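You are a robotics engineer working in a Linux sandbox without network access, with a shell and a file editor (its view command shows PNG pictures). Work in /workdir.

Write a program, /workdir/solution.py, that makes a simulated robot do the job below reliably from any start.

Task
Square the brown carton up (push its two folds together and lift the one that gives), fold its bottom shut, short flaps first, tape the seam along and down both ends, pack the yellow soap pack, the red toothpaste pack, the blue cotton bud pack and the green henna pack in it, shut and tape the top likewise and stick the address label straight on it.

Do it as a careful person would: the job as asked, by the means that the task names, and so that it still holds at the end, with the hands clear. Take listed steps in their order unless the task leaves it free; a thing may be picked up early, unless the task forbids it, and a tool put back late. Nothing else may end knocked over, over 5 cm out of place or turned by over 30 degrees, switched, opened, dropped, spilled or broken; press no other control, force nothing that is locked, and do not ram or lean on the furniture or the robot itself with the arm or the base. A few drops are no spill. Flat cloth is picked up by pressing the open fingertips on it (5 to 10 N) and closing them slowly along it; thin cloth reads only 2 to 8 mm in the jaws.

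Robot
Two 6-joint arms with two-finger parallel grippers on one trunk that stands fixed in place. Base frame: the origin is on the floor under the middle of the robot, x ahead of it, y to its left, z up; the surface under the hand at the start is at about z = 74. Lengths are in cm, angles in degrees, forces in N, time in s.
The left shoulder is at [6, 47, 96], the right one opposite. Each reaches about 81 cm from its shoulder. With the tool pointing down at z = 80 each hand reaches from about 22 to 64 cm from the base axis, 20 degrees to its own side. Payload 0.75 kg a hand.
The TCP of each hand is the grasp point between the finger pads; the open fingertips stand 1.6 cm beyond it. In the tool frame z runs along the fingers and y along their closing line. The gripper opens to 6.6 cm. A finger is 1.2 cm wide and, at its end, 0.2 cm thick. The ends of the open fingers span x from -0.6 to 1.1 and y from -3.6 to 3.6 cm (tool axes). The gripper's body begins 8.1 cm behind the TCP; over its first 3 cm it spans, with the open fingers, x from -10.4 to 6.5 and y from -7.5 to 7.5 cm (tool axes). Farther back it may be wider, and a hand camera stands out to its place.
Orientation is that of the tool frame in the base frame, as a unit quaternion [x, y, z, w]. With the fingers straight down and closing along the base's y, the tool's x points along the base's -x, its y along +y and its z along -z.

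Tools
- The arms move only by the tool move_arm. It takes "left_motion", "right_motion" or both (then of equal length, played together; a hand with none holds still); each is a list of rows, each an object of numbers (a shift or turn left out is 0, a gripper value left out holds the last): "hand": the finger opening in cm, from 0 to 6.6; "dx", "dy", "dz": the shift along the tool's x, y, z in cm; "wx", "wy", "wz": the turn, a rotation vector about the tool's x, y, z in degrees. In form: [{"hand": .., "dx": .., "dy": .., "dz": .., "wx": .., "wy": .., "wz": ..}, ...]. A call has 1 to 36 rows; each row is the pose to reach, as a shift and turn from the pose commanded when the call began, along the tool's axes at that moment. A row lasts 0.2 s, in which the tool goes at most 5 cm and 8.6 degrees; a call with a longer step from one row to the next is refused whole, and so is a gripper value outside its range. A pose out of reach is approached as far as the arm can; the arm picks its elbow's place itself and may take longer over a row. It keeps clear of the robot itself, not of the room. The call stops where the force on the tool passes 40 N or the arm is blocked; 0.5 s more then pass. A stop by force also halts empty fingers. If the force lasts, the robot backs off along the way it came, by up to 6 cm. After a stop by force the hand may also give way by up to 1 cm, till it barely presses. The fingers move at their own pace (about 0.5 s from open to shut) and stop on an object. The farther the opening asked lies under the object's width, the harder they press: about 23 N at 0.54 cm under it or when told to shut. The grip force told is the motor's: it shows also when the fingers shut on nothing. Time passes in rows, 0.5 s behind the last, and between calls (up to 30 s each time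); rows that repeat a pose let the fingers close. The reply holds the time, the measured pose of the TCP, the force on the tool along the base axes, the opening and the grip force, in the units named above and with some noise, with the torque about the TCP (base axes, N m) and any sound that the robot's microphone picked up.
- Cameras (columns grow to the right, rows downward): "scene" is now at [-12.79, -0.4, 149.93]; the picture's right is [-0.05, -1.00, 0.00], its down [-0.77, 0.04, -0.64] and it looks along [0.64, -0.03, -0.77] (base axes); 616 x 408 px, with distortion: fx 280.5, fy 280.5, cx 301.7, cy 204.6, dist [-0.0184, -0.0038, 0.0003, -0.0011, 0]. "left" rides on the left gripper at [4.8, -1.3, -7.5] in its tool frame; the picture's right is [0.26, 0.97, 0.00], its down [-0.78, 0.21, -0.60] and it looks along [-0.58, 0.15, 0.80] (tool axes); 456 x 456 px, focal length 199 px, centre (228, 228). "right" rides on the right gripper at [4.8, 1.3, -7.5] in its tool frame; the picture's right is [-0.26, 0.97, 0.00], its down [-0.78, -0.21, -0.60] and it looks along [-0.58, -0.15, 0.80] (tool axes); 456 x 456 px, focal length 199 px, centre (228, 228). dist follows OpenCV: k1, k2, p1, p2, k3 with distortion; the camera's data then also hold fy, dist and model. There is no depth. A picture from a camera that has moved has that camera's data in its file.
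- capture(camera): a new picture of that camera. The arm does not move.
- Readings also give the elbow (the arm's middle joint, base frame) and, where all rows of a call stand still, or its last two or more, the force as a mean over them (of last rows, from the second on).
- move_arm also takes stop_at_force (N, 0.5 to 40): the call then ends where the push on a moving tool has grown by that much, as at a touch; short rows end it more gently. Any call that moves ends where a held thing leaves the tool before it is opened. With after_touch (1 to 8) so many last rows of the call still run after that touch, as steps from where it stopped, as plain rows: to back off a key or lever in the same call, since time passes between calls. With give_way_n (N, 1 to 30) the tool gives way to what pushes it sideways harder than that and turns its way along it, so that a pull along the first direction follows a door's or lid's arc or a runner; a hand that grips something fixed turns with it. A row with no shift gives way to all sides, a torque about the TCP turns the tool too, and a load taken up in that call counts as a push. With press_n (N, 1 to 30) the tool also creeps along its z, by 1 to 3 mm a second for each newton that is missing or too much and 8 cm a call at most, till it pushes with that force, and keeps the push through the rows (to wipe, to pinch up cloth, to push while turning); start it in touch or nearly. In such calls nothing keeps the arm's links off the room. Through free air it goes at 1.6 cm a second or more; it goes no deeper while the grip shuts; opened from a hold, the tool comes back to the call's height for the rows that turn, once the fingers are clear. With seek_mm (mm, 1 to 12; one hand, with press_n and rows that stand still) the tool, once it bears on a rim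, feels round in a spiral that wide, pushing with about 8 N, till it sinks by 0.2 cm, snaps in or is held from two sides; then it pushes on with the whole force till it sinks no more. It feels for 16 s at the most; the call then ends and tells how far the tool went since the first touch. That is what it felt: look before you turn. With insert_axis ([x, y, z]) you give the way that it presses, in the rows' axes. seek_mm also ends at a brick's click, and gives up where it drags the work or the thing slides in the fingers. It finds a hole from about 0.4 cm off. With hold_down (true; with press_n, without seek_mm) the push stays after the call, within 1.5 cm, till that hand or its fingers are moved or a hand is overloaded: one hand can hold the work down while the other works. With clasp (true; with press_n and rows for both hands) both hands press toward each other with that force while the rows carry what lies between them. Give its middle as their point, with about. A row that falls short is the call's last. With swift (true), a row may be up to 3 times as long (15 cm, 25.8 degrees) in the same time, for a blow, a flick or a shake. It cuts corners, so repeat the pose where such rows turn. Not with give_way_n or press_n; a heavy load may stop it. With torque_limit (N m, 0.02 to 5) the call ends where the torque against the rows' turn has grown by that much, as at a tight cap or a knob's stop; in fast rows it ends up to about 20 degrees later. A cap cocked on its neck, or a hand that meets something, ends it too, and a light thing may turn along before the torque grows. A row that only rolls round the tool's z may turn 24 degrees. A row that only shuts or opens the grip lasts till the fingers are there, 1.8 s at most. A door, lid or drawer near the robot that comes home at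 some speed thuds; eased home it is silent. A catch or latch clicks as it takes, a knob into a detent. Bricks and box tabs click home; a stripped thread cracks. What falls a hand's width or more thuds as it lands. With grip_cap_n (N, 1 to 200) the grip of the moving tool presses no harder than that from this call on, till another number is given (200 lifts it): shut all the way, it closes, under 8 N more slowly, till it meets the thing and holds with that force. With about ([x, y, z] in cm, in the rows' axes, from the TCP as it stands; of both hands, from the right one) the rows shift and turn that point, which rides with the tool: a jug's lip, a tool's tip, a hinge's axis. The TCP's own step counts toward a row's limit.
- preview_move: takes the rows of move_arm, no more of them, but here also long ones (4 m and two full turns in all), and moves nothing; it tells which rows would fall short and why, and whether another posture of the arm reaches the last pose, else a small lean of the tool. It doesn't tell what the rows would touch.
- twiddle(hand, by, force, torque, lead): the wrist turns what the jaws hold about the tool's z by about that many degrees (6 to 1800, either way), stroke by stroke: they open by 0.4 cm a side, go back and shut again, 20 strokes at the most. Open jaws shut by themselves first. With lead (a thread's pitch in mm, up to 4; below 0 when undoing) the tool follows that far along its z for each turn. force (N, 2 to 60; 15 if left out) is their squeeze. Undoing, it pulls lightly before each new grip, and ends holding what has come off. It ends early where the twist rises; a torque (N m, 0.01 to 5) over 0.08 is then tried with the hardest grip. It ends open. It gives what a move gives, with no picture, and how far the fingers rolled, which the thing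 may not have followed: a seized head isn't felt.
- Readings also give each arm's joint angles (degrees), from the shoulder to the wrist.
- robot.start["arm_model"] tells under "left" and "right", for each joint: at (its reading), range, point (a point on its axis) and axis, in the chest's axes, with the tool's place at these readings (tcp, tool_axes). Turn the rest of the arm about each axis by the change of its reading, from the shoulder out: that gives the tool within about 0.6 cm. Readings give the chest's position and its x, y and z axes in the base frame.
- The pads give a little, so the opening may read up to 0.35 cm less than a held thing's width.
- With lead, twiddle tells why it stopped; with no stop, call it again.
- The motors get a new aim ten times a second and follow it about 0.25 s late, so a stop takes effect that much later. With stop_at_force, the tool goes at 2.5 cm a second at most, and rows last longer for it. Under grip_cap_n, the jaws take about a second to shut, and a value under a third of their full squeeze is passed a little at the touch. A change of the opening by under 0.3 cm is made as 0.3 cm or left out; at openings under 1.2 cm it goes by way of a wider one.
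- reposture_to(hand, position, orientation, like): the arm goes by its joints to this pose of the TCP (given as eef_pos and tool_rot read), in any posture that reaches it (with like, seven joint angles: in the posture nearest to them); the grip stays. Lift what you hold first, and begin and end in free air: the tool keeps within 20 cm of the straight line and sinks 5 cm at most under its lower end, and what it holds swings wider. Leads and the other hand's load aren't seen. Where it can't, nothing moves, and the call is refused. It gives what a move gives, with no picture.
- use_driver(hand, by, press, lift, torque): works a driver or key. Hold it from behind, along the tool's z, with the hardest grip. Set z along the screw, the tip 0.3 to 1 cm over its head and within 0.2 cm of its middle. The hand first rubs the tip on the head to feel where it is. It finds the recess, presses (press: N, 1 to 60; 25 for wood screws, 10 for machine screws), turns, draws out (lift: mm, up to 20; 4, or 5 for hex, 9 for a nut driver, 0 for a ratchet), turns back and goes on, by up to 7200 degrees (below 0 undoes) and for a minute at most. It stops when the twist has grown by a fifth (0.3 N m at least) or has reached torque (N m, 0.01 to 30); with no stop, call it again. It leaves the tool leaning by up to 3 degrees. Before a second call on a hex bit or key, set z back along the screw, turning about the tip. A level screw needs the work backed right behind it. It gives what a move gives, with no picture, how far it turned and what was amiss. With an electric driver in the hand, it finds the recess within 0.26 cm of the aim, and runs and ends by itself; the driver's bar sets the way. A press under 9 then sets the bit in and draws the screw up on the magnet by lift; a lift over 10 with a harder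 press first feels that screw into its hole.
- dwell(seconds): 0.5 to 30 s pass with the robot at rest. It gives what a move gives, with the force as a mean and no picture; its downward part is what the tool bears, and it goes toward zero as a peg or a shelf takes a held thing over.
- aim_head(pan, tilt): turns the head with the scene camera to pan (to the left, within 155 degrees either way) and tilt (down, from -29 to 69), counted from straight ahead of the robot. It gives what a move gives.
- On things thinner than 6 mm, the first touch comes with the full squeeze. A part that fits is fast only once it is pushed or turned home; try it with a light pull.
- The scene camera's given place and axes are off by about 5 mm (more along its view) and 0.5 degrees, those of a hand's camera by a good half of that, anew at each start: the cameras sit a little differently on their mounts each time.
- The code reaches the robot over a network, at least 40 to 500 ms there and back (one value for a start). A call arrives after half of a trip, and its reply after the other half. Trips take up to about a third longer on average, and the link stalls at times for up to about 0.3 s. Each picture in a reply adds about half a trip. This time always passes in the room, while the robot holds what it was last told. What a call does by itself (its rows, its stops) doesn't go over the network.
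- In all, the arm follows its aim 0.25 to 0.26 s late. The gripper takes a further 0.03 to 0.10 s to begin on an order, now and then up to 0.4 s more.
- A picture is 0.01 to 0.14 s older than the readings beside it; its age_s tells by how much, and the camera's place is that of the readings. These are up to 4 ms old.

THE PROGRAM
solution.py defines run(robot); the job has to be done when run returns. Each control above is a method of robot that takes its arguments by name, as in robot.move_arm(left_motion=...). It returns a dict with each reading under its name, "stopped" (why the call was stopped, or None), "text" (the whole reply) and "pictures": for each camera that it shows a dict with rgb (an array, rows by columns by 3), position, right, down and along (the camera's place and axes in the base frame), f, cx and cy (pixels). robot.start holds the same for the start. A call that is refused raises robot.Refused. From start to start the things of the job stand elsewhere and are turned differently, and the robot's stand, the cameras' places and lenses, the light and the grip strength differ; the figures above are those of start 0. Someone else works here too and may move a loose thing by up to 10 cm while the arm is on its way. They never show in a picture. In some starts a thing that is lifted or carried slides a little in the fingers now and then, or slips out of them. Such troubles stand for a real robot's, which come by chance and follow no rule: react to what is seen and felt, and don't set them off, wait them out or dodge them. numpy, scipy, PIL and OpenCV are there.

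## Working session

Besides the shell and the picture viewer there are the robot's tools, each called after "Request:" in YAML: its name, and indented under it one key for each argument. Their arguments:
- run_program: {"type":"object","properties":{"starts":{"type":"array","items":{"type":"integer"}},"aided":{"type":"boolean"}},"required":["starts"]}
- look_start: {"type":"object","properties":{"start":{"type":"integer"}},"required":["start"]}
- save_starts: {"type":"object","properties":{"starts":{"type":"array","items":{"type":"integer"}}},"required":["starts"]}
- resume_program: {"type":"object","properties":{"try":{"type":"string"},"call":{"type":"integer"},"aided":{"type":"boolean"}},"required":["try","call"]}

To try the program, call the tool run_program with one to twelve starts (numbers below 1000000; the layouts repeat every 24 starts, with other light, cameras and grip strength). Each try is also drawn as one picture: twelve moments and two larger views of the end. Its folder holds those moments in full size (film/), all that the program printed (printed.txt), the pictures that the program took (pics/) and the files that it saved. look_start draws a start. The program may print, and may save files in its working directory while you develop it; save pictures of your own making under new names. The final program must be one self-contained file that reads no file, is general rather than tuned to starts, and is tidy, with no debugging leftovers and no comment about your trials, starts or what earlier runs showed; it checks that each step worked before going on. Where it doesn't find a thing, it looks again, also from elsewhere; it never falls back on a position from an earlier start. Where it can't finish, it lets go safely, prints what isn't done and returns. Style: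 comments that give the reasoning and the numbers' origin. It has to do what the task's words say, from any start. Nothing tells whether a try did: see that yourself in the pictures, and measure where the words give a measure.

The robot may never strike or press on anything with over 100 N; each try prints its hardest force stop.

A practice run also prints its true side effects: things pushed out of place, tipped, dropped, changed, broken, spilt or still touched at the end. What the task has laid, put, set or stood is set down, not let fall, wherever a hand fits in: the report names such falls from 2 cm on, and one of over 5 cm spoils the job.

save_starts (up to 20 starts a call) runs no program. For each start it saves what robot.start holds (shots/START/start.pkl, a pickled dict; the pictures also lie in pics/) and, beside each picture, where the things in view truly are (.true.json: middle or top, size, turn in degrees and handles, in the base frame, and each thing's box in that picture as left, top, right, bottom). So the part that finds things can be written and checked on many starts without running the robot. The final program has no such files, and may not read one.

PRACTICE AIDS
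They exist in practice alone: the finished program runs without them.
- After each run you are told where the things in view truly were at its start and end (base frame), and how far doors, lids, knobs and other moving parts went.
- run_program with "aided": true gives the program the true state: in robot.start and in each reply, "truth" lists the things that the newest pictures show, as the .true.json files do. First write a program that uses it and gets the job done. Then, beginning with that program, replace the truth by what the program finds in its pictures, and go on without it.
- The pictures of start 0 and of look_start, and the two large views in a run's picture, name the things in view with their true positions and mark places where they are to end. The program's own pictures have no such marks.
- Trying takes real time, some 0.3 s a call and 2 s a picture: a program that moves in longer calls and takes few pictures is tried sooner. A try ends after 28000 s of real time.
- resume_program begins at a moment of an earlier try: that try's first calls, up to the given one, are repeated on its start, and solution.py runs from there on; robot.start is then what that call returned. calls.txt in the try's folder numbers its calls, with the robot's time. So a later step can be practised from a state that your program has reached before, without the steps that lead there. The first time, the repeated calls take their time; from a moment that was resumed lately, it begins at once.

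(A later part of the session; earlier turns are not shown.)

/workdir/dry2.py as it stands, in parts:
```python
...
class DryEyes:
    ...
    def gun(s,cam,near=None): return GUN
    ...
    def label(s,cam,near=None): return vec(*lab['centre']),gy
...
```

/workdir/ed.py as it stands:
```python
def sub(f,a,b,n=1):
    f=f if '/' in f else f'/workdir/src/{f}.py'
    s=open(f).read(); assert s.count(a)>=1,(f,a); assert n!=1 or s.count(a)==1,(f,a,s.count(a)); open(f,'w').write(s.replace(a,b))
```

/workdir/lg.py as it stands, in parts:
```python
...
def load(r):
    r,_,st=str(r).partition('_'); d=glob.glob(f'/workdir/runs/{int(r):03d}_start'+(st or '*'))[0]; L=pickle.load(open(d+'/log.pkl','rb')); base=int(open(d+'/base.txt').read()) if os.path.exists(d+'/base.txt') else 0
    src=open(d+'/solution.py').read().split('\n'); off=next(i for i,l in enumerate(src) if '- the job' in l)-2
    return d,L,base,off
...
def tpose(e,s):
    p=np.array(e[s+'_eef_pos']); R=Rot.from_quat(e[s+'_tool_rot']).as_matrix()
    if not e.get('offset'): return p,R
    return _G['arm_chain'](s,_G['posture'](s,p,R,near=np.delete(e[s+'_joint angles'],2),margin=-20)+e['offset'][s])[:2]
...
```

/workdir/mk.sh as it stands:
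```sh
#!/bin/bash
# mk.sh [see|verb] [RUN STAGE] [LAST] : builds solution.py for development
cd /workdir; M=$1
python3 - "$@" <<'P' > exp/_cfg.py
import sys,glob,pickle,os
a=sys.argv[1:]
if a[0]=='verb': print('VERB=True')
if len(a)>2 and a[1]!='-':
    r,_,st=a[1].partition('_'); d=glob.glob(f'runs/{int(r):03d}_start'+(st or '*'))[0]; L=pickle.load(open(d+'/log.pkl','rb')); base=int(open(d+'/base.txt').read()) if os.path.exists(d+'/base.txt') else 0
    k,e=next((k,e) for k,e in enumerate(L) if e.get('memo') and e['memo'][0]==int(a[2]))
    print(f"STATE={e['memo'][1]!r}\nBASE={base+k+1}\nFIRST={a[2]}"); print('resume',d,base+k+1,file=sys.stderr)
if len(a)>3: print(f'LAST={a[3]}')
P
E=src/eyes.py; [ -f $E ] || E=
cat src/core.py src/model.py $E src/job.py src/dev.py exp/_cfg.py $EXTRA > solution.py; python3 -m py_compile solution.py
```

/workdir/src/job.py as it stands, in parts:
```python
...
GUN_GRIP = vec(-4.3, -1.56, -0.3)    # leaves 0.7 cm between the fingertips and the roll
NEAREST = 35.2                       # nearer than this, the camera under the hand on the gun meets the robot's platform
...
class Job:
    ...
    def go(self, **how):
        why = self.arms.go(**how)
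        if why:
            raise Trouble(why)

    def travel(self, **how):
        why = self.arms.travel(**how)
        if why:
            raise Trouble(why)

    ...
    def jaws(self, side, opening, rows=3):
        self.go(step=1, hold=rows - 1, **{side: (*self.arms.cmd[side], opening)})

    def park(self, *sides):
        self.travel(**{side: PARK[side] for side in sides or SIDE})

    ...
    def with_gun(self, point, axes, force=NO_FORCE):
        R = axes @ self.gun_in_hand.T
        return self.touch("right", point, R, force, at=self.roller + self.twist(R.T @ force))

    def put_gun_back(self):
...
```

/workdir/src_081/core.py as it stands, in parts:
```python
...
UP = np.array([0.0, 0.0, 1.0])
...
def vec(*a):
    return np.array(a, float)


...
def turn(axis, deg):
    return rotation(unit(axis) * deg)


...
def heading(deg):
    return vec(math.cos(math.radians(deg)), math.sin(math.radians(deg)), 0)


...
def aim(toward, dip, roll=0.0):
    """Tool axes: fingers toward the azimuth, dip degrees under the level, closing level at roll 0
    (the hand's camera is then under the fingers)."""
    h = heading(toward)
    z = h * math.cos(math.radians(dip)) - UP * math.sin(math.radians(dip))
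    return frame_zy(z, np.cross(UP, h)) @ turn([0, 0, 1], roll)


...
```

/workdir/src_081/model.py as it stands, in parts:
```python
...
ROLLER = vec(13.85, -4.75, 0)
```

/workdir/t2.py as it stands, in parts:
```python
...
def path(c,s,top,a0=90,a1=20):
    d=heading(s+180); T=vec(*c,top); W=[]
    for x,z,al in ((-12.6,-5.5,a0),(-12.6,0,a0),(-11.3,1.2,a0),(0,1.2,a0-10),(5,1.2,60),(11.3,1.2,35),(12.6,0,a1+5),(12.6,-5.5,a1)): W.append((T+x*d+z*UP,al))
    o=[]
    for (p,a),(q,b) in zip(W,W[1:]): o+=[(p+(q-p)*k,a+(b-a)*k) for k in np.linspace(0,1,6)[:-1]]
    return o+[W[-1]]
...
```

```bash
cd /workdir && cat lg.py; cat /tmp/e.py; ls runs/082*; cat runs/082*/printed.txt | head -40; diff src_081/job.py src/job.py
```

```text
#!/usr/bin/env python3
"""lg.py RUN from to : list calls"""
import sys,pickle,glob,os,numpy as np
from scipy.spatial.transform import Rotation as Rot
np.set_printoptions(precision=1,suppress=True,linewidth=220)
def load(r):
    r,_,st=str(r).partition('_'); d=glob.glob(f'/workdir/runs/{int(r):03d}_start'+(st or '*'))[0]; L=pickle.load(open(d+'/log.pkl','rb')); base=int(open(d+'/base.txt').read()) if os.path.exists(d+'/base.txt') else 0
    src=open(d+'/solution.py').read().split('\n'); off=next(i for i,l in enumerate(src) if '- the job' in l)-2
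    return d,L,base,off
_G={}; exec(open('/workdir/src/core.py').read(),_G)
def tpose(e,s):
    p=np.array(e[s+'_eef_pos']); R=Rot.from_quat(e[s+'_tool_rot']).as_matrix()
    if not e.get('offset'): return p,R
    return _G['arm_chain'](s,_G['posture'](s,p,R,near=np.delete(e[s+'_joint angles'],2),margin=-20)+e['offset'][s])[:2]
def ang(r): return ' '.join(f"{''.join(w[0] for w in t['name'].split()[2:])}{t['now']:.0f}" for t in sorted(r.get('truth',[]),key=lambda t:t['name']) if 'now' in t and (abs(t['now'])>3) and t['name'].split()[2:] not in (['back','wall'],['right','wall']))
if __name__=='__main__':
    d,L,base,off=load(sys.argv[1]); a,b=int(sys.argv[2]),int(sys.argv[3]); sides=sys.argv[4] if len(sys.argv)>4 else ''
    for k,e in enumerate(L):
        n=base+k+1
        if not a<=n<=b: continue
        nm,l=next(((n_,l) for n_,l in e['stack'] if n_ not in('g','play','go','travel','repost','park','settle','T','picture','shot','call','wait','jaws','view')),('?',0))
        o=f"{n} {nm[:8]}:{l-off} "+(e['args']['camera'] if e['call']=='capture' else '' if e['call']=='move_arm' else e['call'][:6])
        if e.get('stopped'): o+=' STOP '+e['stopped'][15:60]
        if e.get('heard'): o+=' '+str(e['heard'])[:12]
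        nxt=L[k+1]['cmd0'] if k+1<len(L) else None
        for s in('left','right'):
            if s+'_eef_pos' in e and (s+'_motion' in e['args'] or s[0] in sides):
                p,R=tpose(e,s); o+=f" {s[0]}{p+R@[.25,0,1.6]}"+(f"e{p-nxt[s][0]}" if nxt else '')+f"o{e[s+'_opening']:.1f}"
        T={t['name']:t for t in e.get('truth',[])}; c=T.get('brown carton')
        if c: o+=f" C{c['centre']}y{c['yaw']:.0f}t{c.get('tilt')}"
        if 'a' in sides: o+=' '+ang(e)
        for key in sys.argv[5:]:
            for nme,t in T.items():
                if key in nme: o+=f" {key}{t['centre']}y{t.get('yaw')}t{t.get('tilt')}"
        print(o)
import sys; sys.path.insert(0,'/workdir')
from ev import *
from lg import load,tpose
d,L,base,off=load(sys.argv[1]); prev={}
for k,e in enumerate(L):
    if not int(sys.argv[2])<=base+k+1<=int(sys.argv[3]): continue
    T={t['name']:t for t in e.get('truth',[])}; o=''
    for n,s in (('red tape gun','G'),('address label','L'),('label feeder','F')):
        if n in T:
            c=np.r_[T[n]['centre'],T[n]['yaw']]
            if n not in prev or np.abs(c-prev[n])[:3].max()>0.3 or abs(c[3]-prev[n][3])>1: o+=f" {s}{c}"; prev[n]=c
    if e.get('stopped'): o+=' STOP '+e['stopped'][:60]
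    if o:
        st=[f"{a}:{b}" for a,b in e['stack'] if a not in('g','call','play','go','travel','picture','shot','view')][:2]
        print(base+k+1,*st,(f"r{tpose(e,'right')[0]} o{e['right_opening']:.1f}" if 'right_eef_pos' in e else ''),o)
base.txt
calls.txt
film
film.png
log.pkl
pics
printed.txt
solution.py
#4@125 
home None bad None ready None roller [11.1  3.  14.2] 
home None bad None ready None roller [10.7  3.  14.2] 
home None bad None ready None roller [11.1  3.  14.1] taping: the tape does not stick to the far wall

home None bad None ready None roller [11.   3.  14.1] taping: stopped in row 1 (right hand): the force on the tool passed its limit at 42 N (the readings are from after the stop); the commanded pose is now the measured one

home None bad None ready None roller [10.6  3.  14.4] 
home None bad None ready None roller [10.7  3.1 14.2] 
home None bad None taping: stopped in row 8 (right hand): the force on the tool passed its limit at 40 N (the readings are from after the stop); the commanded pose is now the measured one

home None taping: stopped in row 8 (right hand): the force on the tool passed its limit at 40 N (the readings are from after the stop); the commanded pose is now the measured one
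FAILED taping did not work
9c9,10
< GUN_GRIP = vec(-4.3, -1.56, -0.3)
---
> GUN_GRIP = vec(-4.3, -1.56, -0.3)    # leaves 0.7 cm between the fingertips and the roll
> NEAREST = 35.2                       # nearer than this, the camera under the hand on the gun meets the robot's platform
42a44,50
> def pencil_grip(centre, yaw):
>     """The right hand's pose on the handle of a lying gun, and its heading: the nearest to the gun's that it can take."""
>     grip = centre + turn(UP, yaw) @ GUN_GRIP
>     toward = upturned_heading(yaw, lambda h: [(grip, aim(h, 48, 180))])
>     return grip, aim(toward, 48, 180), toward
> 
> 
538c546,547
<         self.attempts("folding the long flaps", lambda: min(self.box.flaps[2:]) > 42, step)
---
>         # From 35 degrees on, a flap's edge lies between the open fingers that are to press it down.
>         self.attempts("folding the long flaps", lambda: min(self.box.flaps[2:]) > 35, step)
543,544c552,557
<         hand = lambda lift, force, grip: self.touch("left", box.top - 6.5 * box.u + (0.6 + lift) * UP, aim(box.yaw, 45), -force * UP, grip)
<         self.travel(left=hand(9, 0, 6))
---
> 
>         def hand(aside, lift, force, grip):
>             return self.touch("left", box.top - 6.5 * box.u + aside * box.n + (0.6 + lift) * UP, aim(box.yaw, 45), -force * UP, grip)
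>         # It comes down over the middle of the gap between their edges.
>         gap = FLAP / 2 * (sin(box.flaps[RIGHT]) - sin(box.flaps[LEFT]))
>         self.travel(left=hand(gap, 9, 0, 6.6))
546c559
<         self.go(step=1, left=[hand(4, 0, 6), hand(2, 7, 5.5), hand(0, press, 5)])
---
>         self.go(step=1, left=[hand(gap, 4, 0, 6.6), hand(0, 2, 7, 5.5), hand(0, 0, press, 5)])
550a564,582
>     def lay_gun_ready(self):
>         """A gun that has slipped or been moved may lie too near, or turned too far, for the hand upside down.
>         It is then gripped from above, 3 cm farther from the roll, and slid to where it can be taken."""
>         def hand(centre, yaw, height, grip):
>             return centre + turn(UP, yaw) @ (GUN_GRIP - vec(3, 0, 0)) + height * UP, aim(yaw, 90), grip
> 
>         lying = self.find("right", "tape gun", self.eyes.gun)
>         (x, y, z), yaw = self.gun_home or lying
>         centre = vec(max(x, NEAREST - GUN_GRIP[0] + 1.2), y, z)
>         goal = centre, pencil_grip(centre, yaw)[2]
>         if math.dist(lying[0], goal[0]) > 1.8 or abs(lying[1] - goal[1]) > 5:
>             self.travel(right=hand(*lying, 12, 6.6))
>             self.go(step=1.5, right=hand(*lying, 0, 6.6))
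>             self.jaws("right", 0, 4)
>             self.go(step=0.7, swing=3, right=hand(*goal, 0, 0))
>             self.jaws("right", 5)
>             self.go(right=hand(*goal, 12, 5))
>             self.park("right")
> 
555,559c587,588
<             centre, yaw = place
<             grip = centre + turn(UP, yaw) @ GUN_GRIP
<             # Where the hand can't take the gun's heading, the closing jaws turn the gun to theirs.
<             yaw = upturned_heading(yaw, lambda h: [(grip, aim(h, 48, 180))])
<             return grip + height * UP, aim(yaw, 48, 180), 6
---
>             grip, R, _ = pencil_grip(*place)
>             return grip + height * UP, R, 6
561a591
>             self.lay_gun_ready()
596,597c626
<             # Nearer than 35 cm, the hand's cameras would meet the robot's own body.
<             return vec(max(p[0], 35.2), p[1], p[2]), R
---
>             return vec(max(p[0], NEAREST), p[1], p[2]), R
703c732
<         self.attempts("taping", lambda: self.eyes.taped(self.box), step)
---
>         self.attempts("taping", lambda: self.eyes.taped(self.box), step, tries=4)
```

```bash
cd /workdir && python3 lg.py 82 125 150 a | cut -c1-210; echo ...; python3 lg.py 82 255 290 a | cut -c1-210
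```

```text
125 carton:-129 scene C[34.6, -16.9, 86.4]y-32t90 rbf105
126 fold_lon:492  l[ 46.6   1.  106.9]e[-0.6 -0.2  0. ]o0.0 r[ 31.3 -22.9 106.9]e[-0.2  0.3  0. ]o0.0 C[34.6, -16.9, 86.4]y-32t90 lbf105 lw90 rbf105
127 still_th:-115 scene C[34.6, -16.9, 86.4]y-32t90 lbf105 lw90 rbf105
128 fold_lon:495  l[44.3 -3.2 96.7]e[-0.1 -0.2 -0.2]o0.0 r[ 34.3 -18.8  96.8]e[ 0.1  0.1 -0.1]o0.0 C[34.6, -16.9, 86.4]y-32t90 lbf105 lw90 rbf105
129 fold_lon:496  l[40.5 -9.4 92. ]e[ 0.4 -0.4  2.2]o0.0 r[ 38.7 -12.5  91.5]e[0.8 0.2 0.8]o0.0 C[34.6, -17.0, 86.4]y-32t90 bbf91 fbf91 lbf105 lw89 rbf105
130 step:540 dwell C[34.6, -17.0, 86.4]y-32t90 bbf91 fbf91 lbf105 lw89 rbf105
131 step:542  l[41.9 -7.2 95.6]e[ 0.2  0.1 -0.8]o0.0 r[ 37.  -14.5  96. ]e[ 0.1  0.2 -0.4]o0.0 C[34.6, -17.0, 86.4]y-32t90 bbf54 fbf54 lbf105 lw90 rbf105
132 step:543  l[ 45.8  -1.1 100.5]e[ 0.3  0.3 -0.9]o0.0 r[ 33.2 -20.6 100.9]e[-0.  -0.1 -0.5]o0.0 C[34.6, -17.0, 86.4]y-32t90 bbf54 fbf54 lbf105 lw90 rbf105
133 step:544  l[ 40.6  46.2 102.2]e[ 0.1  0.2 -0.2]o0.0 r[ 40.4 -46.6 102.1]e[-0.1 -0.6 -0.4]o0.0 C[34.6, -17.0, 86.4]y-32t90 fbf54 rbf105
134 carton:-129 scene C[34.6, -17.0, 86.4]y-32t90 fbf54 rbf105
135 hold_fla:557  l[ 32.9  -8.2 101.9]e[-0.9 -0.5  0.9]o6.6 C[34.6, -17.0, 86.4]y-32t90 bbf54 fbf54 lbf105 lw90 rbf105
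136 still_th:-115 scene C[34.6, -17.0, 86.4]y-32t90 bbf54 fbf54 lbf105 lw90 rbf105
137 hold_fla:559  l[33.7 -7.6 92. ]e[ 0.5 -0.9  3.6]o5.0 C[34.5, -17.3, 86.4]y-32t90 bbf91 fbf91 lbf105 lw89 rbf106
138 gun:-53 scene C[34.5, -17.3, 86.4]y-32t90 bbf91 fbf91 lbf105 lw89 rbf106
139 take_gun:1096  r[ 32.2 -36.2  88. ]e[0.3 0.4 0.2]o6.6 C[34.5, -17.3, 86.4]y-32t90 bbf91 fbf91 lbf105 lw89 rbf106
140 take_gun:1096  r[ 31.9 -36.4  75.7]e[-0.   0.2 -0.1]o6.6 C[34.5, -17.3, 86.4]y-32t90 bbf91 fbf91 lbf105 lw89 rbf106
141 take_gun:1096  r[ 31.9 -36.4  75.7]e[-0.   0.2 -0.1]o2.2 C[34.5, -17.3, 86.4]y-32t90 bbf91 fbf91 lbf105 lw89 rbf106
142 take_gun:1097  r[ 28.6 -40.9  75.7]e[ 0.2  0.4 -0.1]o2.2 C[34.5, -17.3, 86.4]y-32t90 bbf91 fbf91 lbf105 lw89 rbf106
143 take_gun:1097  r[ 28.6 -41.   75.7]e[ 0.1  0.4 -0.1]o5.0 C[34.5, -17.3, 86.4]y-32t90 bbf91 fbf91 lbf105 lw89 rbf106
144 take_gun:1097  r[ 28.1 -41.4  87.6]e[-0.3 -0.  -0.2]o5.0 C[34.5, -17.3, 86.4]y-32t90 bbf91 fbf91 lbf105 lw89 rbf106
145 take_gun:1097  r[ 40.  -46.3 102. ]e[-0.4 -0.3 -0.4]o5.0 C[34.5, -17.3, 86.4]y-32t90 bbf91 fbf91 lbf105 lw89 rbf106
146 gun:-53 scene C[34.5, -17.3, 86.4]y-32t90 bbf91 fbf91 lbf105 lw89 rbf106
147 gun:-53 scene C[34.5, -17.3, 86.4]y-32t90 bbf91 fbf91 lbf105 lw89 rbf106
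148 lay_gun_:575  r[ 29.3 -41.3  88. ]e[0.5 0.3 0.2]o6.6 C[34.5, -17.3, 86.4]y-32t90 bbf91 fbf91 lbf105 lw89 rbf106
149 lay_gun_:576  r[ 28.7 -41.3  75.8]e[-0.1  0.3  0. ]o6.6 C[34.5, -17.3, 86.4]y-32t90 bbf91 fbf91 lbf105 lw89 rbf106
150 lay_gun_:577  r[ 28.7 -41.3  75.8]e[-0.1  0.3 -0. ]o2.2 C[34.5, -17.3, 86.4]y-32t90 bbf91 fbf91 lbf105 lw89 rbf106
...
255 gun:-53 scene C[34.6, -17.3, 86.4]y-32t90 bbf78 fbf79 lbf105 lw89 rbf105
256 approach:145  r[ 39.7 -36.5  87.6]e[0.3 0.5 0.2]o6.0 C[34.6, -17.3, 86.4]y-32t90 bbf77 fbf78 lbf105 lw89 rbf105
257 gun:-53 right C[34.6, -17.3, 86.4]y-32t90 bbf77 fbf78 lbf105 lw89 rbf105
258 approach:148  r[ 39.1 -36.6  80.5]e[ 0.1 -0.1  0.2]o6.0 C[34.6, -17.3, 86.4]y-32t90 bbf77 fbf78 lbf105 lw89 rbf105
259 gun:-53 right C[34.6, -17.3, 86.4]y-32t90 bbf77 fbf78 lbf105 lw89 rbf105
260 approach:151  r[ 39.  -36.5  79.5]e[-0.  -0.   0.1]o6.0 C[34.6, -17.3, 86.4]y-32t90 bbf77 fbf77 lbf105 lw89 rbf105
261 take_gun:594  r[ 39.2 -36.5  76.6]e[0.2 0.1 0.2]o6.0 C[34.6, -17.3, 86.4]y-32t90 bbf76 fbf77 lbf105 lw89 rbf105
262 take_gun:595  r[ 39.4 -36.5  76.6]e[0.3 0.1 0.2]o2.2 C[34.6, -17.3, 86.4]y-32t90 bbf76 fbf77 lbf105 lw89 rbf105
263 take_gun:600  r[ 38.7 -36.7  79.9]e[-0.3 -0.2 -0.4]o2.2 C[34.6, -17.3, 86.4]y-32t90 bbf76 fbf77 lbf105 lw89 rbf105
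264 take_gun:601  r[ 38.7 -36.5  90.9]e[-0.3  0.  -0.5]o2.2 C[34.6, -17.3, 86.4]y-32t90 bbf76 fbf77 lbf105 lw89 rbf105
265 held_gun:-42 right C[34.6, -17.3, 86.4]y-32t90 bbf76 fbf77 lbf105 lw89 rbf105
266 lay_stri:703  r[ 54.1 -19.7 114.2]e[-0.4 -0.   0.2]o2.2 C[34.6, -17.3, 86.4]y-32t90 bbf76 fbf76 lbf105 lw89 rbf105
267 tape_far:660  r[ 58.  -21.8 106.9]e[ 0.2 -0.  -0.1]o2.2 C[34.6, -17.3, 86.4]y-32t90 bbf76 fbf76 lbf105 lw89 rbf105
268 held_gun:-42 right C[34.6, -17.3, 86.4]y-32t90 bbf76 fbf76 lbf105 lw89 rbf105
269 tape_far:665  r[ 59.4 -23.6 100. ]e[-0.  -0.1 -0. ]o2.2 C[34.6, -17.3, 86.4]y-32t90 bbf76 fbf76 lbf105 lw89 rbf105
270 tape_far:668  r[ 56.  -19.2 101.7]e[ 0.7 -0.5 -1. ]o2.2 C[31.5, -15.2, 86.4]y-29t90 bbf75 fbf76 lbf105 lw88 rbf105
271 tape_far:669  r[ 55.4 -18.8 106.2]e[ 0.5 -0.4 -1.3]o2.2 C[31.4, -15.1, 86.4]y-29t90 bbf75 fbf76 lbf105 lw87 rbf105
272 tape_far:677  r[ 57.5 -22.5 105.5]e[ 0.2 -0.4 -0.1]o2.2 C[31.4, -15.1, 86.4]y-29t90 bbf75 fbf76 lbf105 lw87 rbf105
273 tape_far:665  r[ 58.7 -21.3 100.1]e[ 0.1 -0.1  0.1]o2.2 C[31.4, -15.1, 86.4]y-29t90 bbf75 fbf76 lbf105 lw87 rbf105
274 tape_far:668  r[ 54.9 -16.9 101.7]e[ 0.7 -0.5 -0.9]o2.2 C[29.8, -14.1, 86.4]y-28t90 bbf75 fbf75 lbf105 lw87 rbf105
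275 tape_far:669  r[ 54.1 -16.3 106.5]e[ 0.3 -0.2 -0.9]o2.2 C[29.7, -14.1, 86.4]y-28t90 bbf75 fbf75 lbf105 lw87 rbf105
276 tape_far:677  r[ 56.7 -20.2 105.6]e[ 0.3 -0.3 -0. ]o2.2 C[29.7, -14.1, 86.4]y-28t90 bbf75 fbf75 lbf105 lw87 rbf105
277 tape_far:665  r[ 55.5 -22.4  99.2]e[ 0.2  0.1 -0.8]o2.2 C[29.7, -14.1, 86.4]y-28t90 bbf75 fbf75 lbf105 lw87 rbf105
278 tape_far:668  r[ 51.9 -18.5 101.9]e[ 0.7 -0.4 -0.7]o2.2 C[28.1, -13.2, 86.4]y-29t90 bbf75 fbf75 lbf105 lw87 rbf105
279 tape_far:669  r[ 51.  -17.8 106.5]e[ 0.3 -0.1 -0.9]o2.2 C[28.0, -13.2, 86.4]y-29t90 bbf75 fbf75 lbf105 lw87 rbf105
280 tape_far:677  r[ 53.5 -21.2 105.7]e[ 0.3 -0.1  0.1]o2.2 C[28.0, -13.2, 86.4]y-29t90 bbf75 fbf75 lbf105 lw87 rbf105
281 tape_far:665  r[ 54.6 -20.3 100.1]e[ 0.2 -0.   0.1]o2.2 C[28.0, -13.2, 86.4]y-29t90 bbf75 fbf75 lbf105 lw87 rbf105
282 tape_far:668  r[ 50.8 -16.5 102. ]e[ 0.7 -0.7 -0.6]o2.2 C[27.2, -12.6, 86.4]y-29t90 bbf75 fbf75 lbf105 lw92 rbf105
283 tape_far:669  r[ 49.9 -15.7 106.6]e[ 0.4 -0.3 -0.9]o2.2 C[27.2, -12.6, 86.4]y-29t90 bbf75 fbf74 lbf105 lw92 rbf105
284 tape_far:677  r[ 52.5 -19.1 105.5]e[ 0.3 -0.2 -0.2]o2.2 C[27.2, -12.6, 86.4]y-29t90 bbf75 fbf74 lbf105 lw92 rbf105
285 clear_ha:194  r[ 53.9 -20.9 114.7]e[-0.8 -0.4 -0.5]o2.2 C[27.2, -12.6, 86.4]y-29t90 bbf75 fbf74 lbf105 lw92 rbf105
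286 clear_ha:196  l[34.1 -7.9 93.6]e[ 0.1 -0.   0. ]o5.0 r[ 53.6 -20.9 115.6]e[-0.3 -0.1  0.9]o2.2 C[27.2, -12.6, 86.4]y-29t90 bbf74 fbf74 lbf105 lw92 rbf105
287 clear_ha:202  l[34.3 -7.8 93.6]e[0.2 0.1 0. ]o5.1 C[27.2, -12.6, 86.4]y-29t90 bbf73 fbf74 lbf105 lw92 rbf105
288 clear_ha:204  l[32.1 -2.  99.1]e[ 0.4  0.2 -0.6]o5.0 C[27.2, -12.5, 86.4]y-29t90 bbf54 fbf54 lbf105 lw92 rbf105
289 clear_ha:205  l[ 40.2  46.3 102. ]e[-0.2  0.3 -0.5]o5.0 C[27.2, -12.5, 86.4]y-29t90 bbf54 fbf54 rbf105
290 put_gun_:634  r[ 30.9  -8.7 123.1]e[-0.5  0.4 -0. ]o2.2 C[27.2, -12.5, 86.4]y-29t90 bbf54 fbf54 lbf105 rbf105
```

```bash
cd /workdir && python3 lg.py 82 150 256 a | grep -E "STOP|put_gun" | cut -c1-230 | awk '{print}' | sed -e 's/C\[.*t90//' ; python3 /tmp/e.py 82 125 290 | cut -c1-200
```

```text
170 put_gun_:635  r[ 37.  -37.2  89.7]e[ 0.2 -0.3  0.2]o2.2  bbf91 fbf91 lbf105 lw89 rbf106
172 put_gun_:637  r[ 37.  -36.7  79.6]e[0.3 0.1 0. ]o2.2  bbf91 fbf91 lbf105 lw89
173 put_gun_:638  r[ 37.2 -36.7  76.5]e[0.4 0.2 0.3]o2.2  bbf91 fbf91 lbf105 lw89
174 put_gun_:641  r[ 37.3 -36.6  76.5]e[0.6 0.3 0.3]o5.0  bbf91 fbf91 lbf105 lw89
175 put_gun_:642  r[ 37.1 -36.9  87.5]e[ 0.3 -0.   0.3]o5.0  bbf91 fbf91 lbf105 lw89
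176 put_gun_:643  r[ 40.3 -45.8 102.9]e[-0.2  0.2  0.5]o5.0  bbf91 fbf91 lbf105 lw89
209 put_gun_:635  r[ 38.4 -37.5  89.7]e[ 0.3 -0.2  0.1]o2.2  bbf91 fbf91 lbf105 lw89 rbf106
211 put_gun_:637  r[ 38.5 -37.   79.8]e[0.4 0.2 0.1]o2.2  bbf91 fbf91 lbf105 lw89 rbf106
212 put_gun_:638  STOP 5 (right hand): the force on the tool passed  r[ 38.7 -37.   76.9]e[0. 0. 0.]o2.2  bbf90 fbf90 lbf105 lw89 rbf105
213 put_gun_:641  r[ 38.7 -36.9  76.9]e[0.  0.1 0. ]o5.0  bbf89 fbf89 lbf105 lw89 rbf105
214 put_gun_:642  r[ 38.8 -37.1  88.1]e[ 0.1 -0.1  0.2]o5.0  bbf88 fbf89 lbf105 lw89 rbf105
215 put_gun_:643  r[ 40.3 -45.7 102.7]e[-0.2  0.3  0.2]o5.0  bbf86 fbf87 lbf105 lw89 rbf105
247 put_gun_:635  r[ 39.3 -37.7  89.4]e[ 0.1 -0.2 -0.1]o2.2  bbf82 fbf82 lbf105 lw89 rbf105
249 put_gun_:637  r[ 39.2 -37.1  79.5]e[ 0.   0.3 -0. ]o2.2  bbf82 fbf82 lbf105 lw89
250 put_gun_:638  STOP 5 (right hand): the force on the tool passed  r[ 39.3 -36.7  76.6]e[0. 0. 0.]o2.2  bbf81 fbf82 lbf105 lw89
251 put_gun_:641  r[ 39.3 -36.3  76.5]e[-0.   0.4 -0. ]o5.0  bbf80 fbf81 lbf105 lw89
252 put_gun_:642  r[ 39.5 -36.6  87.7]e[0.2 0.1 0.1]o5.0  bbf80 fbf80 lbf105 lw89
253 put_gun_:643  r[ 40.3 -46.8 102.5]e[-0.1 -0.8  0. ]o5.0  bbf78 fbf79 lbf105 lw89
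125 carton:763 carton:1888   G[ 38.9 -34.2  77.7  -4. ] L[ 41.5 -48.3  82.3 -94. ] F[ 44.1 -48.5  78.5 -94. ]
142 take_gun:1989 step:1617 r[ 28.9 -40.9  77.3] o2.2  G[ 35.1 -37.3  77.7  12. ]
151 lay_gun_ready:1470 take_gun:1992 r[ 32.9 -36.8  77.3] o2.2  G[ 39.6 -34.9  77.7  -3. ]
167 take_gun:1492 take_gun:1993 r[ 35.2 -37.   80.8] o2.2  G[ 39.2 -34.9  80.4  -3. ]
168 take_gun:1493 take_gun:1993 r[ 35.3 -36.6  91.8] o2.2  G[ 39.3 -34.5  91.3  -2. ]
170 put_gun_back:1527 take_gun:1993 r[ 35.5 -37.1  90.5] o2.2  G[ 39.6 -35.   90.8  -3. ]
172 put_gun_back:1529 take_gun:1993 r[ 35.6 -36.7  80.3] o2.2  G[ 39.6 -34.5  80.7  -2. ]
173 put_gun_back:1530 take_gun:1993 r[ 35.8 -36.6  77.2] o2.2  G[ 39.8 -34.5  77.7  -3. ]
181 take_gun:1989 step:1617 r[ 30.5 -34.1  77.3] o2.2  G[ 37.2 -33.4  77.7 -13. ]
190 lay_gun_ready:1470 take_gun:1992 r[ 33.  -36.5  77.3] o2.2  G[ 39.6 -34.3  77.7  -1. ]
206 take_gun:1492 take_gun:1993 r[ 35.3 -36.6  81. ] o2.2  G[ 38.9 -34.2  80.5   0. ]
207 take_gun:1493 take_gun:1993 r[ 35.2 -36.5  92.1] o2.2  G[ 38.9 -34.1  91.6   0. ]
209 put_gun_back:1527 take_gun:1993 r[ 36.9 -37.4  90.4] o2.2  G[ 40.7 -35.3  90.7  -3. ]
211 put_gun_back:1529 take_gun:1993 r[ 37.  -37.   80.5] o2.2  G[ 40.8 -34.7  80.8  -1. ]
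212 put_gun_back:1530 take_gun:1993 r[ 37.2 -36.9  77.6] o2.2  G[ 41.  -34.6  78.   -1. ] STOP stopped in row 5 (right hand): the force on the tool passed 
220 take_gun:1989 step:1617 r[ 34.8 -42.2  77.3] o2.2  G[ 39.9 -37.3  77.7  25. ]
221 jaws:998 take_gun:1989 r[ 34.1 -41.5  77.3] o4.7  L[ 41.6 -48.4  82.9 -94. ]
222 take_gun:1989 step:1617 r[ 35.  -43.2  89.3] o5.0  L[ 41.6 -48.3  82.3 -94. ]
227 lay_gun_ready:1468 take_gun:1992 r[ 33.9 -42.6  77.3] o6.4  L[ 38.4 -48.4  82.2 -95. ]
228 jaws:998 lay_gun_ready:1469 r[ 34.2 -42.7  77.1] o2.2  L[ 37.6 -46.9  80.1 -94. ]
229 lay_gun_ready:1470 take_gun:1992 r[ 34.6 -37.3  77.3] o2.2  G[ 41.8 -34.8  77.8   1. ]
244 take_gun:1492 take_gun:1993 r[ 37.5 -37.2  81. ] o2.2  G[ 41.3 -34.7  80.5   1. ]
245 take_gun:1493 take_gun:1993 r[ 37.4 -37.   92. ] o2.2  G[ 41.1 -34.5  91.6   2. ]
247 put_gun_back:1527 take_gun:1993 r[ 37.8 -37.7  90.2] o2.2  G[ 41.7 -35.4  90.5  -1. ]
249 put_gun_back:1529 take_gun:1993 r[ 37.8 -37.1  80.2] o2.2  G[ 41.7 -34.8  80.7   1. ]
250 put_gun_back:1530 take_gun:1993 r[ 37.9 -36.8  77.3] o2.2  G[ 41.7 -34.3  77.8   2. ] STOP stopped in row 5 (right hand): the force on the tool passed 
263 take_gun:1492 take_gun:1994 r[ 37.4 -36.7  81. ] o2.2  G[ 41.1 -34.3  80.4   2. ]
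264 take_gun:1493 take_gun:1994 r[ 37.5 -36.5  91.9] o2.2  G[ 41.1 -34.1  91.2   2. ]
266 lay_strip:1595 step:1618 r[ 53.6 -20.3 115.6] o2.2  G[ 55.  -20.  111.6  24. ]
267 tape_far_wall:1552 lay_strip:1596 r[ 57.8 -22.6 108.3] o2.2  G[ 58.4 -21.8 104.  131. ]
269 tape_far_wall:1557 lay_strip:1596 r[ 59.5 -24.4 101.4] o2.2  G[ 59.2 -23.3  96.9 147. ]
270 tape_far_wall:1560 lay_strip:1596 r[ 56.2 -20.1 103. ] o2.2  G[ 55.7 -19.   98.6 149. ]
271 tape_far_wall:1561 lay_strip:1596 r[ 55.5 -19.7 107.6] o2.2  G[ 55.  -18.7 103.1 150. ]
272 tape_far_wall:1569 lay_strip:1596 r[ 57.6 -23.3 106.9] o2.2  G[ 57.4 -22.4 102.5 147. ]
273 tape_far_wall:1557 lay_strip:1596 r[ 58.7 -22.1 101.5] o2.2  G[ 58.5 -21.1  97.1 145. ]
274 tape_far_wall:1560 lay_strip:1596 r[ 55.  -17.8 103.1] o2.2  G[ 54.5 -16.7  98.6 149. ]
275 tape_far_wall:1561 lay_strip:1596 r[ 54.2 -17.2 107.9] o2.2  G[ 53.7 -16.2 103.4 151. ]
276 tape_far_wall:1569 lay_strip:1596 r[ 56.7 -21.  107. ] o2.2  G[ 56.6 -20.1 102.6 147. ]
277 tape_far_wall:1557 lay_strip:1596 r[ 55.6 -23.3 100.6] o2.2  G[ 55.3 -22.3  96.1 148. ]
278 tape_far_wall:1560 lay_strip:1596 r[ 52.  -19.3 103.2] o2.2  G[ 51.5 -18.3  98.8 149. ]
279 tape_far_wall:1561 lay_strip:1596 r[ 51.1 -18.6 107.9] o2.2  G[ 50.6 -17.7 103.4 151. ]
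280 tape_far_wall:1569 lay_strip:1596 r[ 53.5 -22.1 107.1] o2.2  G[ 53.4 -21.1 102.6 146. ]
281 tape_far_wall:1557 lay_strip:1596 r[ 54.7 -21.1 101.5] o2.2  G[ 54.5 -20.1  97.  145. ]
282 tape_far_wall:1560 lay_strip:1596 r[ 51.  -17.3 103.3] o2.2  G[ 50.6 -16.3  98.8 149. ]
283 tape_far_wall:1561 lay_strip:1596 r[ 50.1 -16.6 108. ] o2.2  G[ 49.6 -15.7 103.5 151. ]
284 tape_far_wall:1569 lay_strip:1596 r[ 52.6 -20.  106.9] o2.2  G[ 52.5 -19.1 102.4 147. ]
285 clear_hands:1086 withdraw:1072 r[ 53.9 -21.7 116.1] o2.2  G[ 53.7 -20.8 111.6 147. ]
286 clear_hands:1088 withdraw:1072 r[ 53.6 -21.8 117. ] o2.2  G[ 53.5 -20.8 112.6 144. ]
290 put_gun_back:1526 clear_hands:1099 r[ 30.1  -9.  124.5] o2.2  G[ 32.4 -10.  121.1 -29. ]
```

```bash
cd /workdir && head -c 1200 runs/081_start20/calls.txt; echo; for d in runs/080* runs/081*; do echo "$d $(grep -ci 'force on the tool passed' $d/calls.txt) $(wc -l < $d/calls.txt)"; done; ls runs/081_start20
```

```text
1 1.3 s aim_head
2 5.3 s move_arm
3 5.4 s capture
4 9.7 s capture
5 15.5 s move_arm
6 16.6 s dwell
7 16.7 s capture
8 19.5 s move_arm
9 20.6 s dwell
10 20.7 s capture
11 27.8 s move_arm
12 28.9 s dwell
13 29.0 s capture
14 31.7 s move_arm
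15 32.8 s dwell
16 32.9 s capture
17 37.9 s move_arm
18 39.0 s dwell
19 39.1 s capture
20 44.0 s move_arm
21 49.8 s move_arm
22 50.9 s dwell
23 51.0 s capture
24 53.5 s move_arm
25 54.6 s dwell
26 54.7 s capture
27 61.9 s move_arm
28 63.0 s dwell
29 63.1 s capture
30 65.6 s move_arm
31 66.7 s dwell
32 66.8 s capture
33 71.8 s move_arm
34 72.9 s dwell
35 73.0 s capture
36 77.7 s move_arm
37 77.8 s capture
38 81.2 s capture
39 81.4 s capture
40 81.8 s capture
41 82.0 s capture
42 82.3 s capture
43 82.5 s capture
44 90.4 s move_arm
45 90.5 s capture
46 92.9 s move_arm
47 94.9 s move_arm
48 97.1 s move_arm
49 100.8 s move_arm
50 100.8 s capture
51 104.9 s move_arm
52 105.0 s capture
53 107.2 s move_arm
54 108.0 s move_arm
55 108.8 s move_arm
56 110.2 s move_arm
57 111.0 s move_arm
58 111.8 s move_arm
59 112.6 s move_arm
60 113.6 s move_arm
61 114.6 s move_arm
62 116.6 s move_arm
63 117.6 s move_arm
64 118.6 s move_arm
65 119.7 s move_arm
66 120.9 s mo
runs/080_start0 0 443
runs/080_start1 0 450
runs/080_start16 0 434
runs/080_start18 0 448
runs/080_start2 0 442
runs/080_start30 0 440
runs/080_start4 0 447
runs/080_start7 0 473
runs/081_start20 0 444
runs/081_start21 0 193
runs/081_start22 0 437
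runs/081_start23 0 436
runs/081_start42 0 440
runs/081_start44 0 422
runs/081_start48 0 421
runs/081_start51 0 422
runs/081_start53 0 438
runs/081_start57 0 422
runs/081_start60 0 426
runs/081_start64 0 481
calls.txt
film
film.png
pics
printed.txt
solution.py
```

```bash
cd /workdir && cat > /tmp/d405.py <<'E'
import sys,glob; sys.path.insert(0,'/workdir')
from lg import *
import math
for r in sys.argv[1:]:
  for dd in sorted(glob.glob(f'/workdir/runs/{int(r):03d}_start*')):
    try: d,L,base,off=load(r+'_'+dd.split('start')[1])
    except Exception as e: continue
    o=''
    for k,e in enumerate(L):
        st=[a for a,b in e['stack']]
        if 'put_gun_back' in st and 'jaws' in st:
            e0=L[k-1]; p,R=tpose(e0,'right'); c=p+R@[-11.5,0,-9.5]
            o+=f" | dip{math.degrees(math.asin(-R[2,2])):.0f} p{p} cam{c} F{np.array(e0['right_force'])} {'STOP' if e0['stopped'] else ''}"
    print(dd[-11:],o)
E
python3 /tmp/d405.py 80 82 79 78 77 | cut -c1-330
```

```text
/080_start0  | dip36 p[ 35.7 -36.4  77.3] cam[ 21.3 -35.9  73.5] F[-9.8 -3.1 14.4]  | dip37 p[ 36.2 -35.9  77.2] cam[ 21.7 -36.5  73.7] F[-6.  -2.1  9.1] 
/080_start1  | dip38 p[ 48.  -34.7  77.4] cam[ 33.5 -33.7  74.1] F[-6.2 -3.2  4. ]  | dip37 p[ 48.2 -34.6  77.6] cam[ 33.8 -33.3  74. ] F[-4.4 -3.2  4.8] 
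080_start16  | dip34 p[ 48.8 -37.9  78.2] cam[ 34.5 -37.9  74. ] F[-6.4 -1.2  3.3]  | dip33 p[ 49.9 -38.4  77.9] cam[ 35.7 -37.9  73.4] F[-5.2 -2.6  5.1] 
080_start18  | dip45 p[ 47.3 -34.6  77.7] cam[ 32.6 -36.6  76.4] F[-8.  -2.1  6.2]  | dip39 p[ 47.9 -34.4  77.4] cam[ 33.4 -36.4  74.5] F[-6.6 -0.8  1.8] 
/080_start2  | dip38 p[ 40.2 -35.9  77.5] cam[ 25.7 -36.9  74.2] F[-4.1 -2.8  6.3]  | dip35 p[ 40.6 -36.1  77.6] cam[ 26.2 -36.7  73.7] F[-3.7 -2.3  6. ] 
080_start30  | dip44 p[ 39.  -34.8  77.7] cam[ 24.1 -34.9  76. ] F[-3.6 -3.1  4. ]  | dip40 p[ 39.7 -34.6  77.5] cam[ 25.  -34.9  74.9] F[-10.3  -3.2  13. ] 
/080_start4  | dip41 p[ 47.  -34.7  77.8] cam[ 32.5 -36.8  75.4] F[-7.4 -0.9  5.2]  | dip36 p[ 46.8 -34.9  77.4] cam[ 32.4 -36.9  73.8] F[-5.8 -1.8  7. ] 
/080_start7  | dip35 p[ 40.4 -36.1  78. ] cam[ 26.2 -37.9  74.1] F[-4.  -1.4  5.6]  | dip35 p[ 40.  -36.5  77.7] cam[ 25.7 -38.3  73.8] F[-2.3 -2.   6.4] 
/082_start0  | dip36 p[ 35.8 -36.6  77.2] cam[ 21.4 -35.9  73.4] F[-8.6 -2.8 13.7]  | dip35 p[ 37.2 -36.9  77.6] cam[ 22.8 -36.6  73.7] F[-1.4  1.3  6.4] STOP | dip37 p[ 37.9 -36.8  77.3] cam[ 23.4 -37.1  73.7] F[0.2 0.4 5.8] STOP | dip32 p[ 38.  -36.3  78.5] cam[ 23.9 -36.9  73.7] F[-1.1  0.2  7.8] STOP | dip36 p[ 39.1 -36.1  7
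079_start41 
078_start41 
077_start36 
```

```bash
cd /workdir && python3 - <<'E'
from ed import sub
sub('job','''            p, R, _ = self.with_gun(centre + turn(UP, yaw) @ ROLLER + height * UP, turn(UP, yaw))
            return vec(max(p[0], NEAREST), p[1], p[2]), R
''','''            p, R, _ = self.with_gun(centre + turn(UP, yaw) @ ROLLER + height * UP, turn(UP, yaw))
            # Flatter than 40 degrees, the camera under the hand would meet the table. So the gun lands
            # nose first and tips back in the jaws.
            steeper = 45 - math.degrees(math.asin(-R[2, 2]))
            return vec(max(p[0], NEAREST), p[1], p[2]), turn(heading(yaw + 90), steeper) @ R
''')
sub('job','''        It is then gripped from above, 3 cm farther from the roll, and slid to where it can be taken."""
        def hand(centre, yaw, height, grip):
            return centre + turn(UP, yaw) @ (GUN_GRIP - vec(3, 0, 0)) + height * UP, aim(yaw, 90), grip
''','''        It is then gripped from above and slid to where it can be taken. The hand stands 4 cm farther back
        and opens only part way, so that its knuckles clear the roll and the label."""
        def hand(centre, yaw, height, grip):
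            return centre + turn(UP, yaw) @ (GUN_GRIP - vec(4, 0, 0)) + height * UP, aim(yaw, 90), grip
''')
sub('job','''            self.travel(right=hand(*lying, 12, 6.6))
            self.go(step=1.5, right=hand(*lying, 0, 6.6))
            self.jaws("right", 0, 4)
            self.go(step=0.7, swing=3, right=hand(*goal, 0, 0))
''','''            self.travel(right=hand(*lying, 12, 5))
            self.go(step=1.5, right=hand(*lying, 0, 5))
            self.jaws("right", 0, 4)
            self.go(step=0.7, swing=3, right=hand(*goal, 0, 0))
''')
E
cat > exp/g1.py <<'E'

_take=Job.take_gun
def take_gun(self):
    def hand(centre, yaw, height, grip):
        return centre + turn(UP, yaw) @ (GUN_GRIP - vec(4, 0, 0)) + height * UP, aim(yaw, 90), grip
    home=self.eyes.gun('scene')
    while BAD:
        dx,dy,dw=BAD.pop(0)
        lying=self.eyes.gun('scene')
        goal=home[0]+vec(dx,dy,0),home[1]+dw
        self.travel(right=hand(*lying, 12, 5)); self.go(step=1.5, right=hand(*lying, 0, 5)); self.jaws("right", 0, 4)
        self.go(step=0.7, swing=3, right=hand(*goal, 0, 0)); self.jaws("right", 5); self.go(right=hand(*goal, 12, 5)); self.park("right")
        self.gun_home=home
        _take(self); print('roller',self.roller,end=' '); self.put_gun_back()
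    _take(self)
Job.take_gun=take_gun
BAD=[(-4,-3,14),(-5,1,-14),(-2,-2,22)]
E
EXTRA=exp/g1.py ./mk.sh see 80_0 4 4; cat dry2.py | head -30
```

```text
#!/usr/bin/env python3
"""dry2.py START [first last] : whole job on a kinematic stand-in; reports reach, joint margins, near misses"""
import sys,pickle,glob,json,numpy as np,math,linecache
from scipy.spatial.transform import Rotation as Rot
from dry import hand_points
G={}; exec(compile(open('/workdir/solution.py').read(),'solution.py','exec'),G); G['FAKE']=True
globals().update({k:G[k] for k in 'vec Carton LYING INVERTED UPRIGHT turn UP aim ROLLER arm_postures JOINT_LO JOINT_HI angle_between FULL PACKS wrap heading'.split()})
S=int(sys.argv[1]); T={}
for f in glob.glob(f'/workdir/shots/{S}/pics/*.true.json'):
    d=json.load(open(f)); d=d if isinstance(d,list) else d.get('things',d)
    for t in d: T[t['name']]=t
lab=T['address label']; gy=lab['yaw']+90
GUN=(vec(*lab['centre'])+turn(UP,gy)@vec(-3.2,13.8,-4.6),gy)
OFF,H=vec(12.5,3.5,14.2),aim(0,38,180).T
GP=np.array([(3.6+5.3*G['cos'](a),1+5.3*G['sin'](a),z) for a in range(0,360,20) for z in (-2.9,2.9)]+[(x,y,z) for x in (-15,-11,-7) for y in (-2.9,-.7) for z in (-1.5,1.5)]+[(x,y,z) for x in (4,7,10,13) for y in (-4.6,-3,-0.7) for z in (-2.9,2.9)])
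class DryEyes:
    def __init__(s,arms): G['Eyes0'].__init__(s,arms)
    def table_edge(s):
        b=T.get('beige parts board',dict(centre=[48.8,25.8],yaw=90)); e=b['centre'][0]-(21.5 if abs(b['yaw'])>45 else 12)
        F.boxes['leaflet']=(vec(e+49,3,88),(3,20,15),turn([0,1,0],17)); s.edge=e; return e
    def flat_carton(s):
        s.table_edge(); t=T.get('brown carton',dict(centre=[45,4],yaw=-90)); return s.carton(Carton(LYING,*t['centre'][:2],t['yaw'],2))
    def carton(s,b,*a): F.box=b; return b
    def gun(s,cam,near=None): return GUN
    def held_gun(s,*a): F.carry=OFF+(GP-ROLLER)@H.T; return OFF,H
    def pack(s,n,cam,near=None):
        t=T[FULL[n]]; F.width=PACKS[n][1]
        if near: F.boxes.pop(n[:4],0)
        return vec(*t['centre']),wrap(t['yaw']+30,180)-30,PACKS[n][:3]
    def taped(s,b): return min(b.flaps)>85resume runs/080_start0 124
```

Request:
resume_program:
  try: "runs/080_start0"
  call: 124
  aided: true

```text
start 0: the program ran to its end; ended at 705 s after 165 calls; force stops 0; side effects: none; picture: runs/083_start0/film.png
truly, at the start (base frame, cm): brown carton middle [39.5, 2.9, 74.2], turned -87.0 degrees; yellow soap pack middle [30.3, 21.8, 76.4], turned 0.0 degrees; brown carton inside top [35.3, 2.7, 81.8], turned -87.0 degrees; red toothpaste pack middle [32.6, 30.8, 76.4], turned 0.0 degrees; blue cotton bud pack middle [47.8, 30.8, 76.6], turned 0.0 degrees; green henna pack middle [45.3, 21.8, 76.5], turned 0.0 degrees; address label middle [41.5, -48.3, 82.3], turned -94.0 degrees; beige parts board middle [38.8, 25.8, 74.4], turned -90.0 degrees; brown carton back bottom flap middle [31.6, -12.5, 75.1], turned to 0.0 degrees (shut 90.0, open 0.0); brown carton left wall middle [39.4, 6.4, 74.8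], turned to 2.0 degrees (shut 90.0, open 0.0); brown carton front bottom flap middle [30.9, 2.5, 74.2], turned to 0.0 degrees (shut 90.0, open 0.0); brown carton left bottom flap middle [31.1, 6.0, 74.8], turned to 0.0 degrees (shut 90.0, open 0.0); brown carton left top flap middle [47.6, 6.8, 74.8], turned to 0.0 degrees (shut 90.0, open 0.0); brown carton back wall middle [40.2, -12.0, 75.1], turned to 178.0 degrees (shut 90.0, open 0.0); brown carton front top flap middle [48.2, 3.3, 74.2], turned to 0.0 degrees (shut 90.0, open 0.0); brown carton back top flap middle [48.9, -11.6, 75.1], turned to 0.0 degrees (shut 90.0, open 0.0)
truly, at the end (base frame, cm): brown carton middle [34.6, -17.2, 86.4], turned -32.0 degrees; yellow soap pack middle [30.3, 21.8, 76.4], turned 0.0 degrees; brown carton inside top [38.7, -10.7, 90.6], turned -32.0 degrees; red toothpaste pack middle [32.6, 30.8, 76.4], turned 0.0 degrees; blue cotton bud pack middle [47.8, 30.8, 76.6], turned 0.0 degrees; green henna pack middle [45.3, 21.8, 76.5], turned 0.0 degrees; address label middle [41.5, -48.3, 82.3], turned -94.0 degrees; label feeder middle [44.1, -48.5, 78.5], turned -94.0 degrees; red tape gun middle [40.7, -34.4, 77.7], turned -2.0 degrees; black parts board middle [38.5, -41.1, 74.4], turned -94.0 degrees; brown carton front bottom flap middle [36.7, -14.0, 91.1], turned to 91.3 degrees (shut 90.0, open 0.0); brown carton right wall middle [48.2, -16.7, 86.4], turned to 89.8 degrees (shut 90.0, open 0.0); yellow t-shirt middle [61.9, 46.2, 77.4], its own corners (two of the hem, then the upper outer ends) [[57.9, 44.0, 74.5], [61.6, 43.8, 74.6], [68.2, 38.3, 74.5], [61.7, 52.3, 77.8]], the middle of its top edge [66.5, 48.5, 74.6], 19% lying open; white wash tub middle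 [61.8, 45.0, 78.0], turned -90.0 degrees; beige parts board middle [38.8, 25.8, 74.4], turned -90.0 degrees; brown carton front top flap middle [34.7, -17.1, 77.8], turned to 1.3 degrees (shut 90.0, open 0.0)
truly, parts that move: brown carton back bottom flap turns from 90 (shut) to 0 (open) degrees: 0 at the start, 0 to 91.5 on the way, 91.5 at the end; brown carton left wall turns from 90 (shut) to 0 (open) degrees: 2 at the start, 2 to 89.8 on the way, 89.8 at the end; brown carton front bottom flap turns from 90 (shut) to 0 (open) degrees: 0 at the start, 0 to 91.4 on the way, 91.3 at the end; brown carton left bottom flap turns from 90 (shut) to 0 (open) degrees: 0 at the start, 0 to 108.4 on the way, 108.4 at the end; brown carton left top flap turns from 90 (shut) to 0 (open) degrees: 0 at the start, 0 to 0 on the way, 0 at the end; brown carton back wall turns from 90 (shut) to 0 (open) degrees: 178 at the start, 90.2 to 178 on the way, 90.2 at the end; brown carton front top flap turns from 90 (shut) to 0 (open) degrees: 0 at the start, 0 to 2.8 on the way, 1.3 at the end; brown carton back top flap turns from 90 (shut) to 0 (open) degrees: 0 at the start, -0.9 to 1.7 on the way, -0.9 at the end
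#4@125 roller [11.1  3.  13.9] roller [10.8  3.  13.9] roller [10.8  3.  14.1] tail ############. 1 DONE
```

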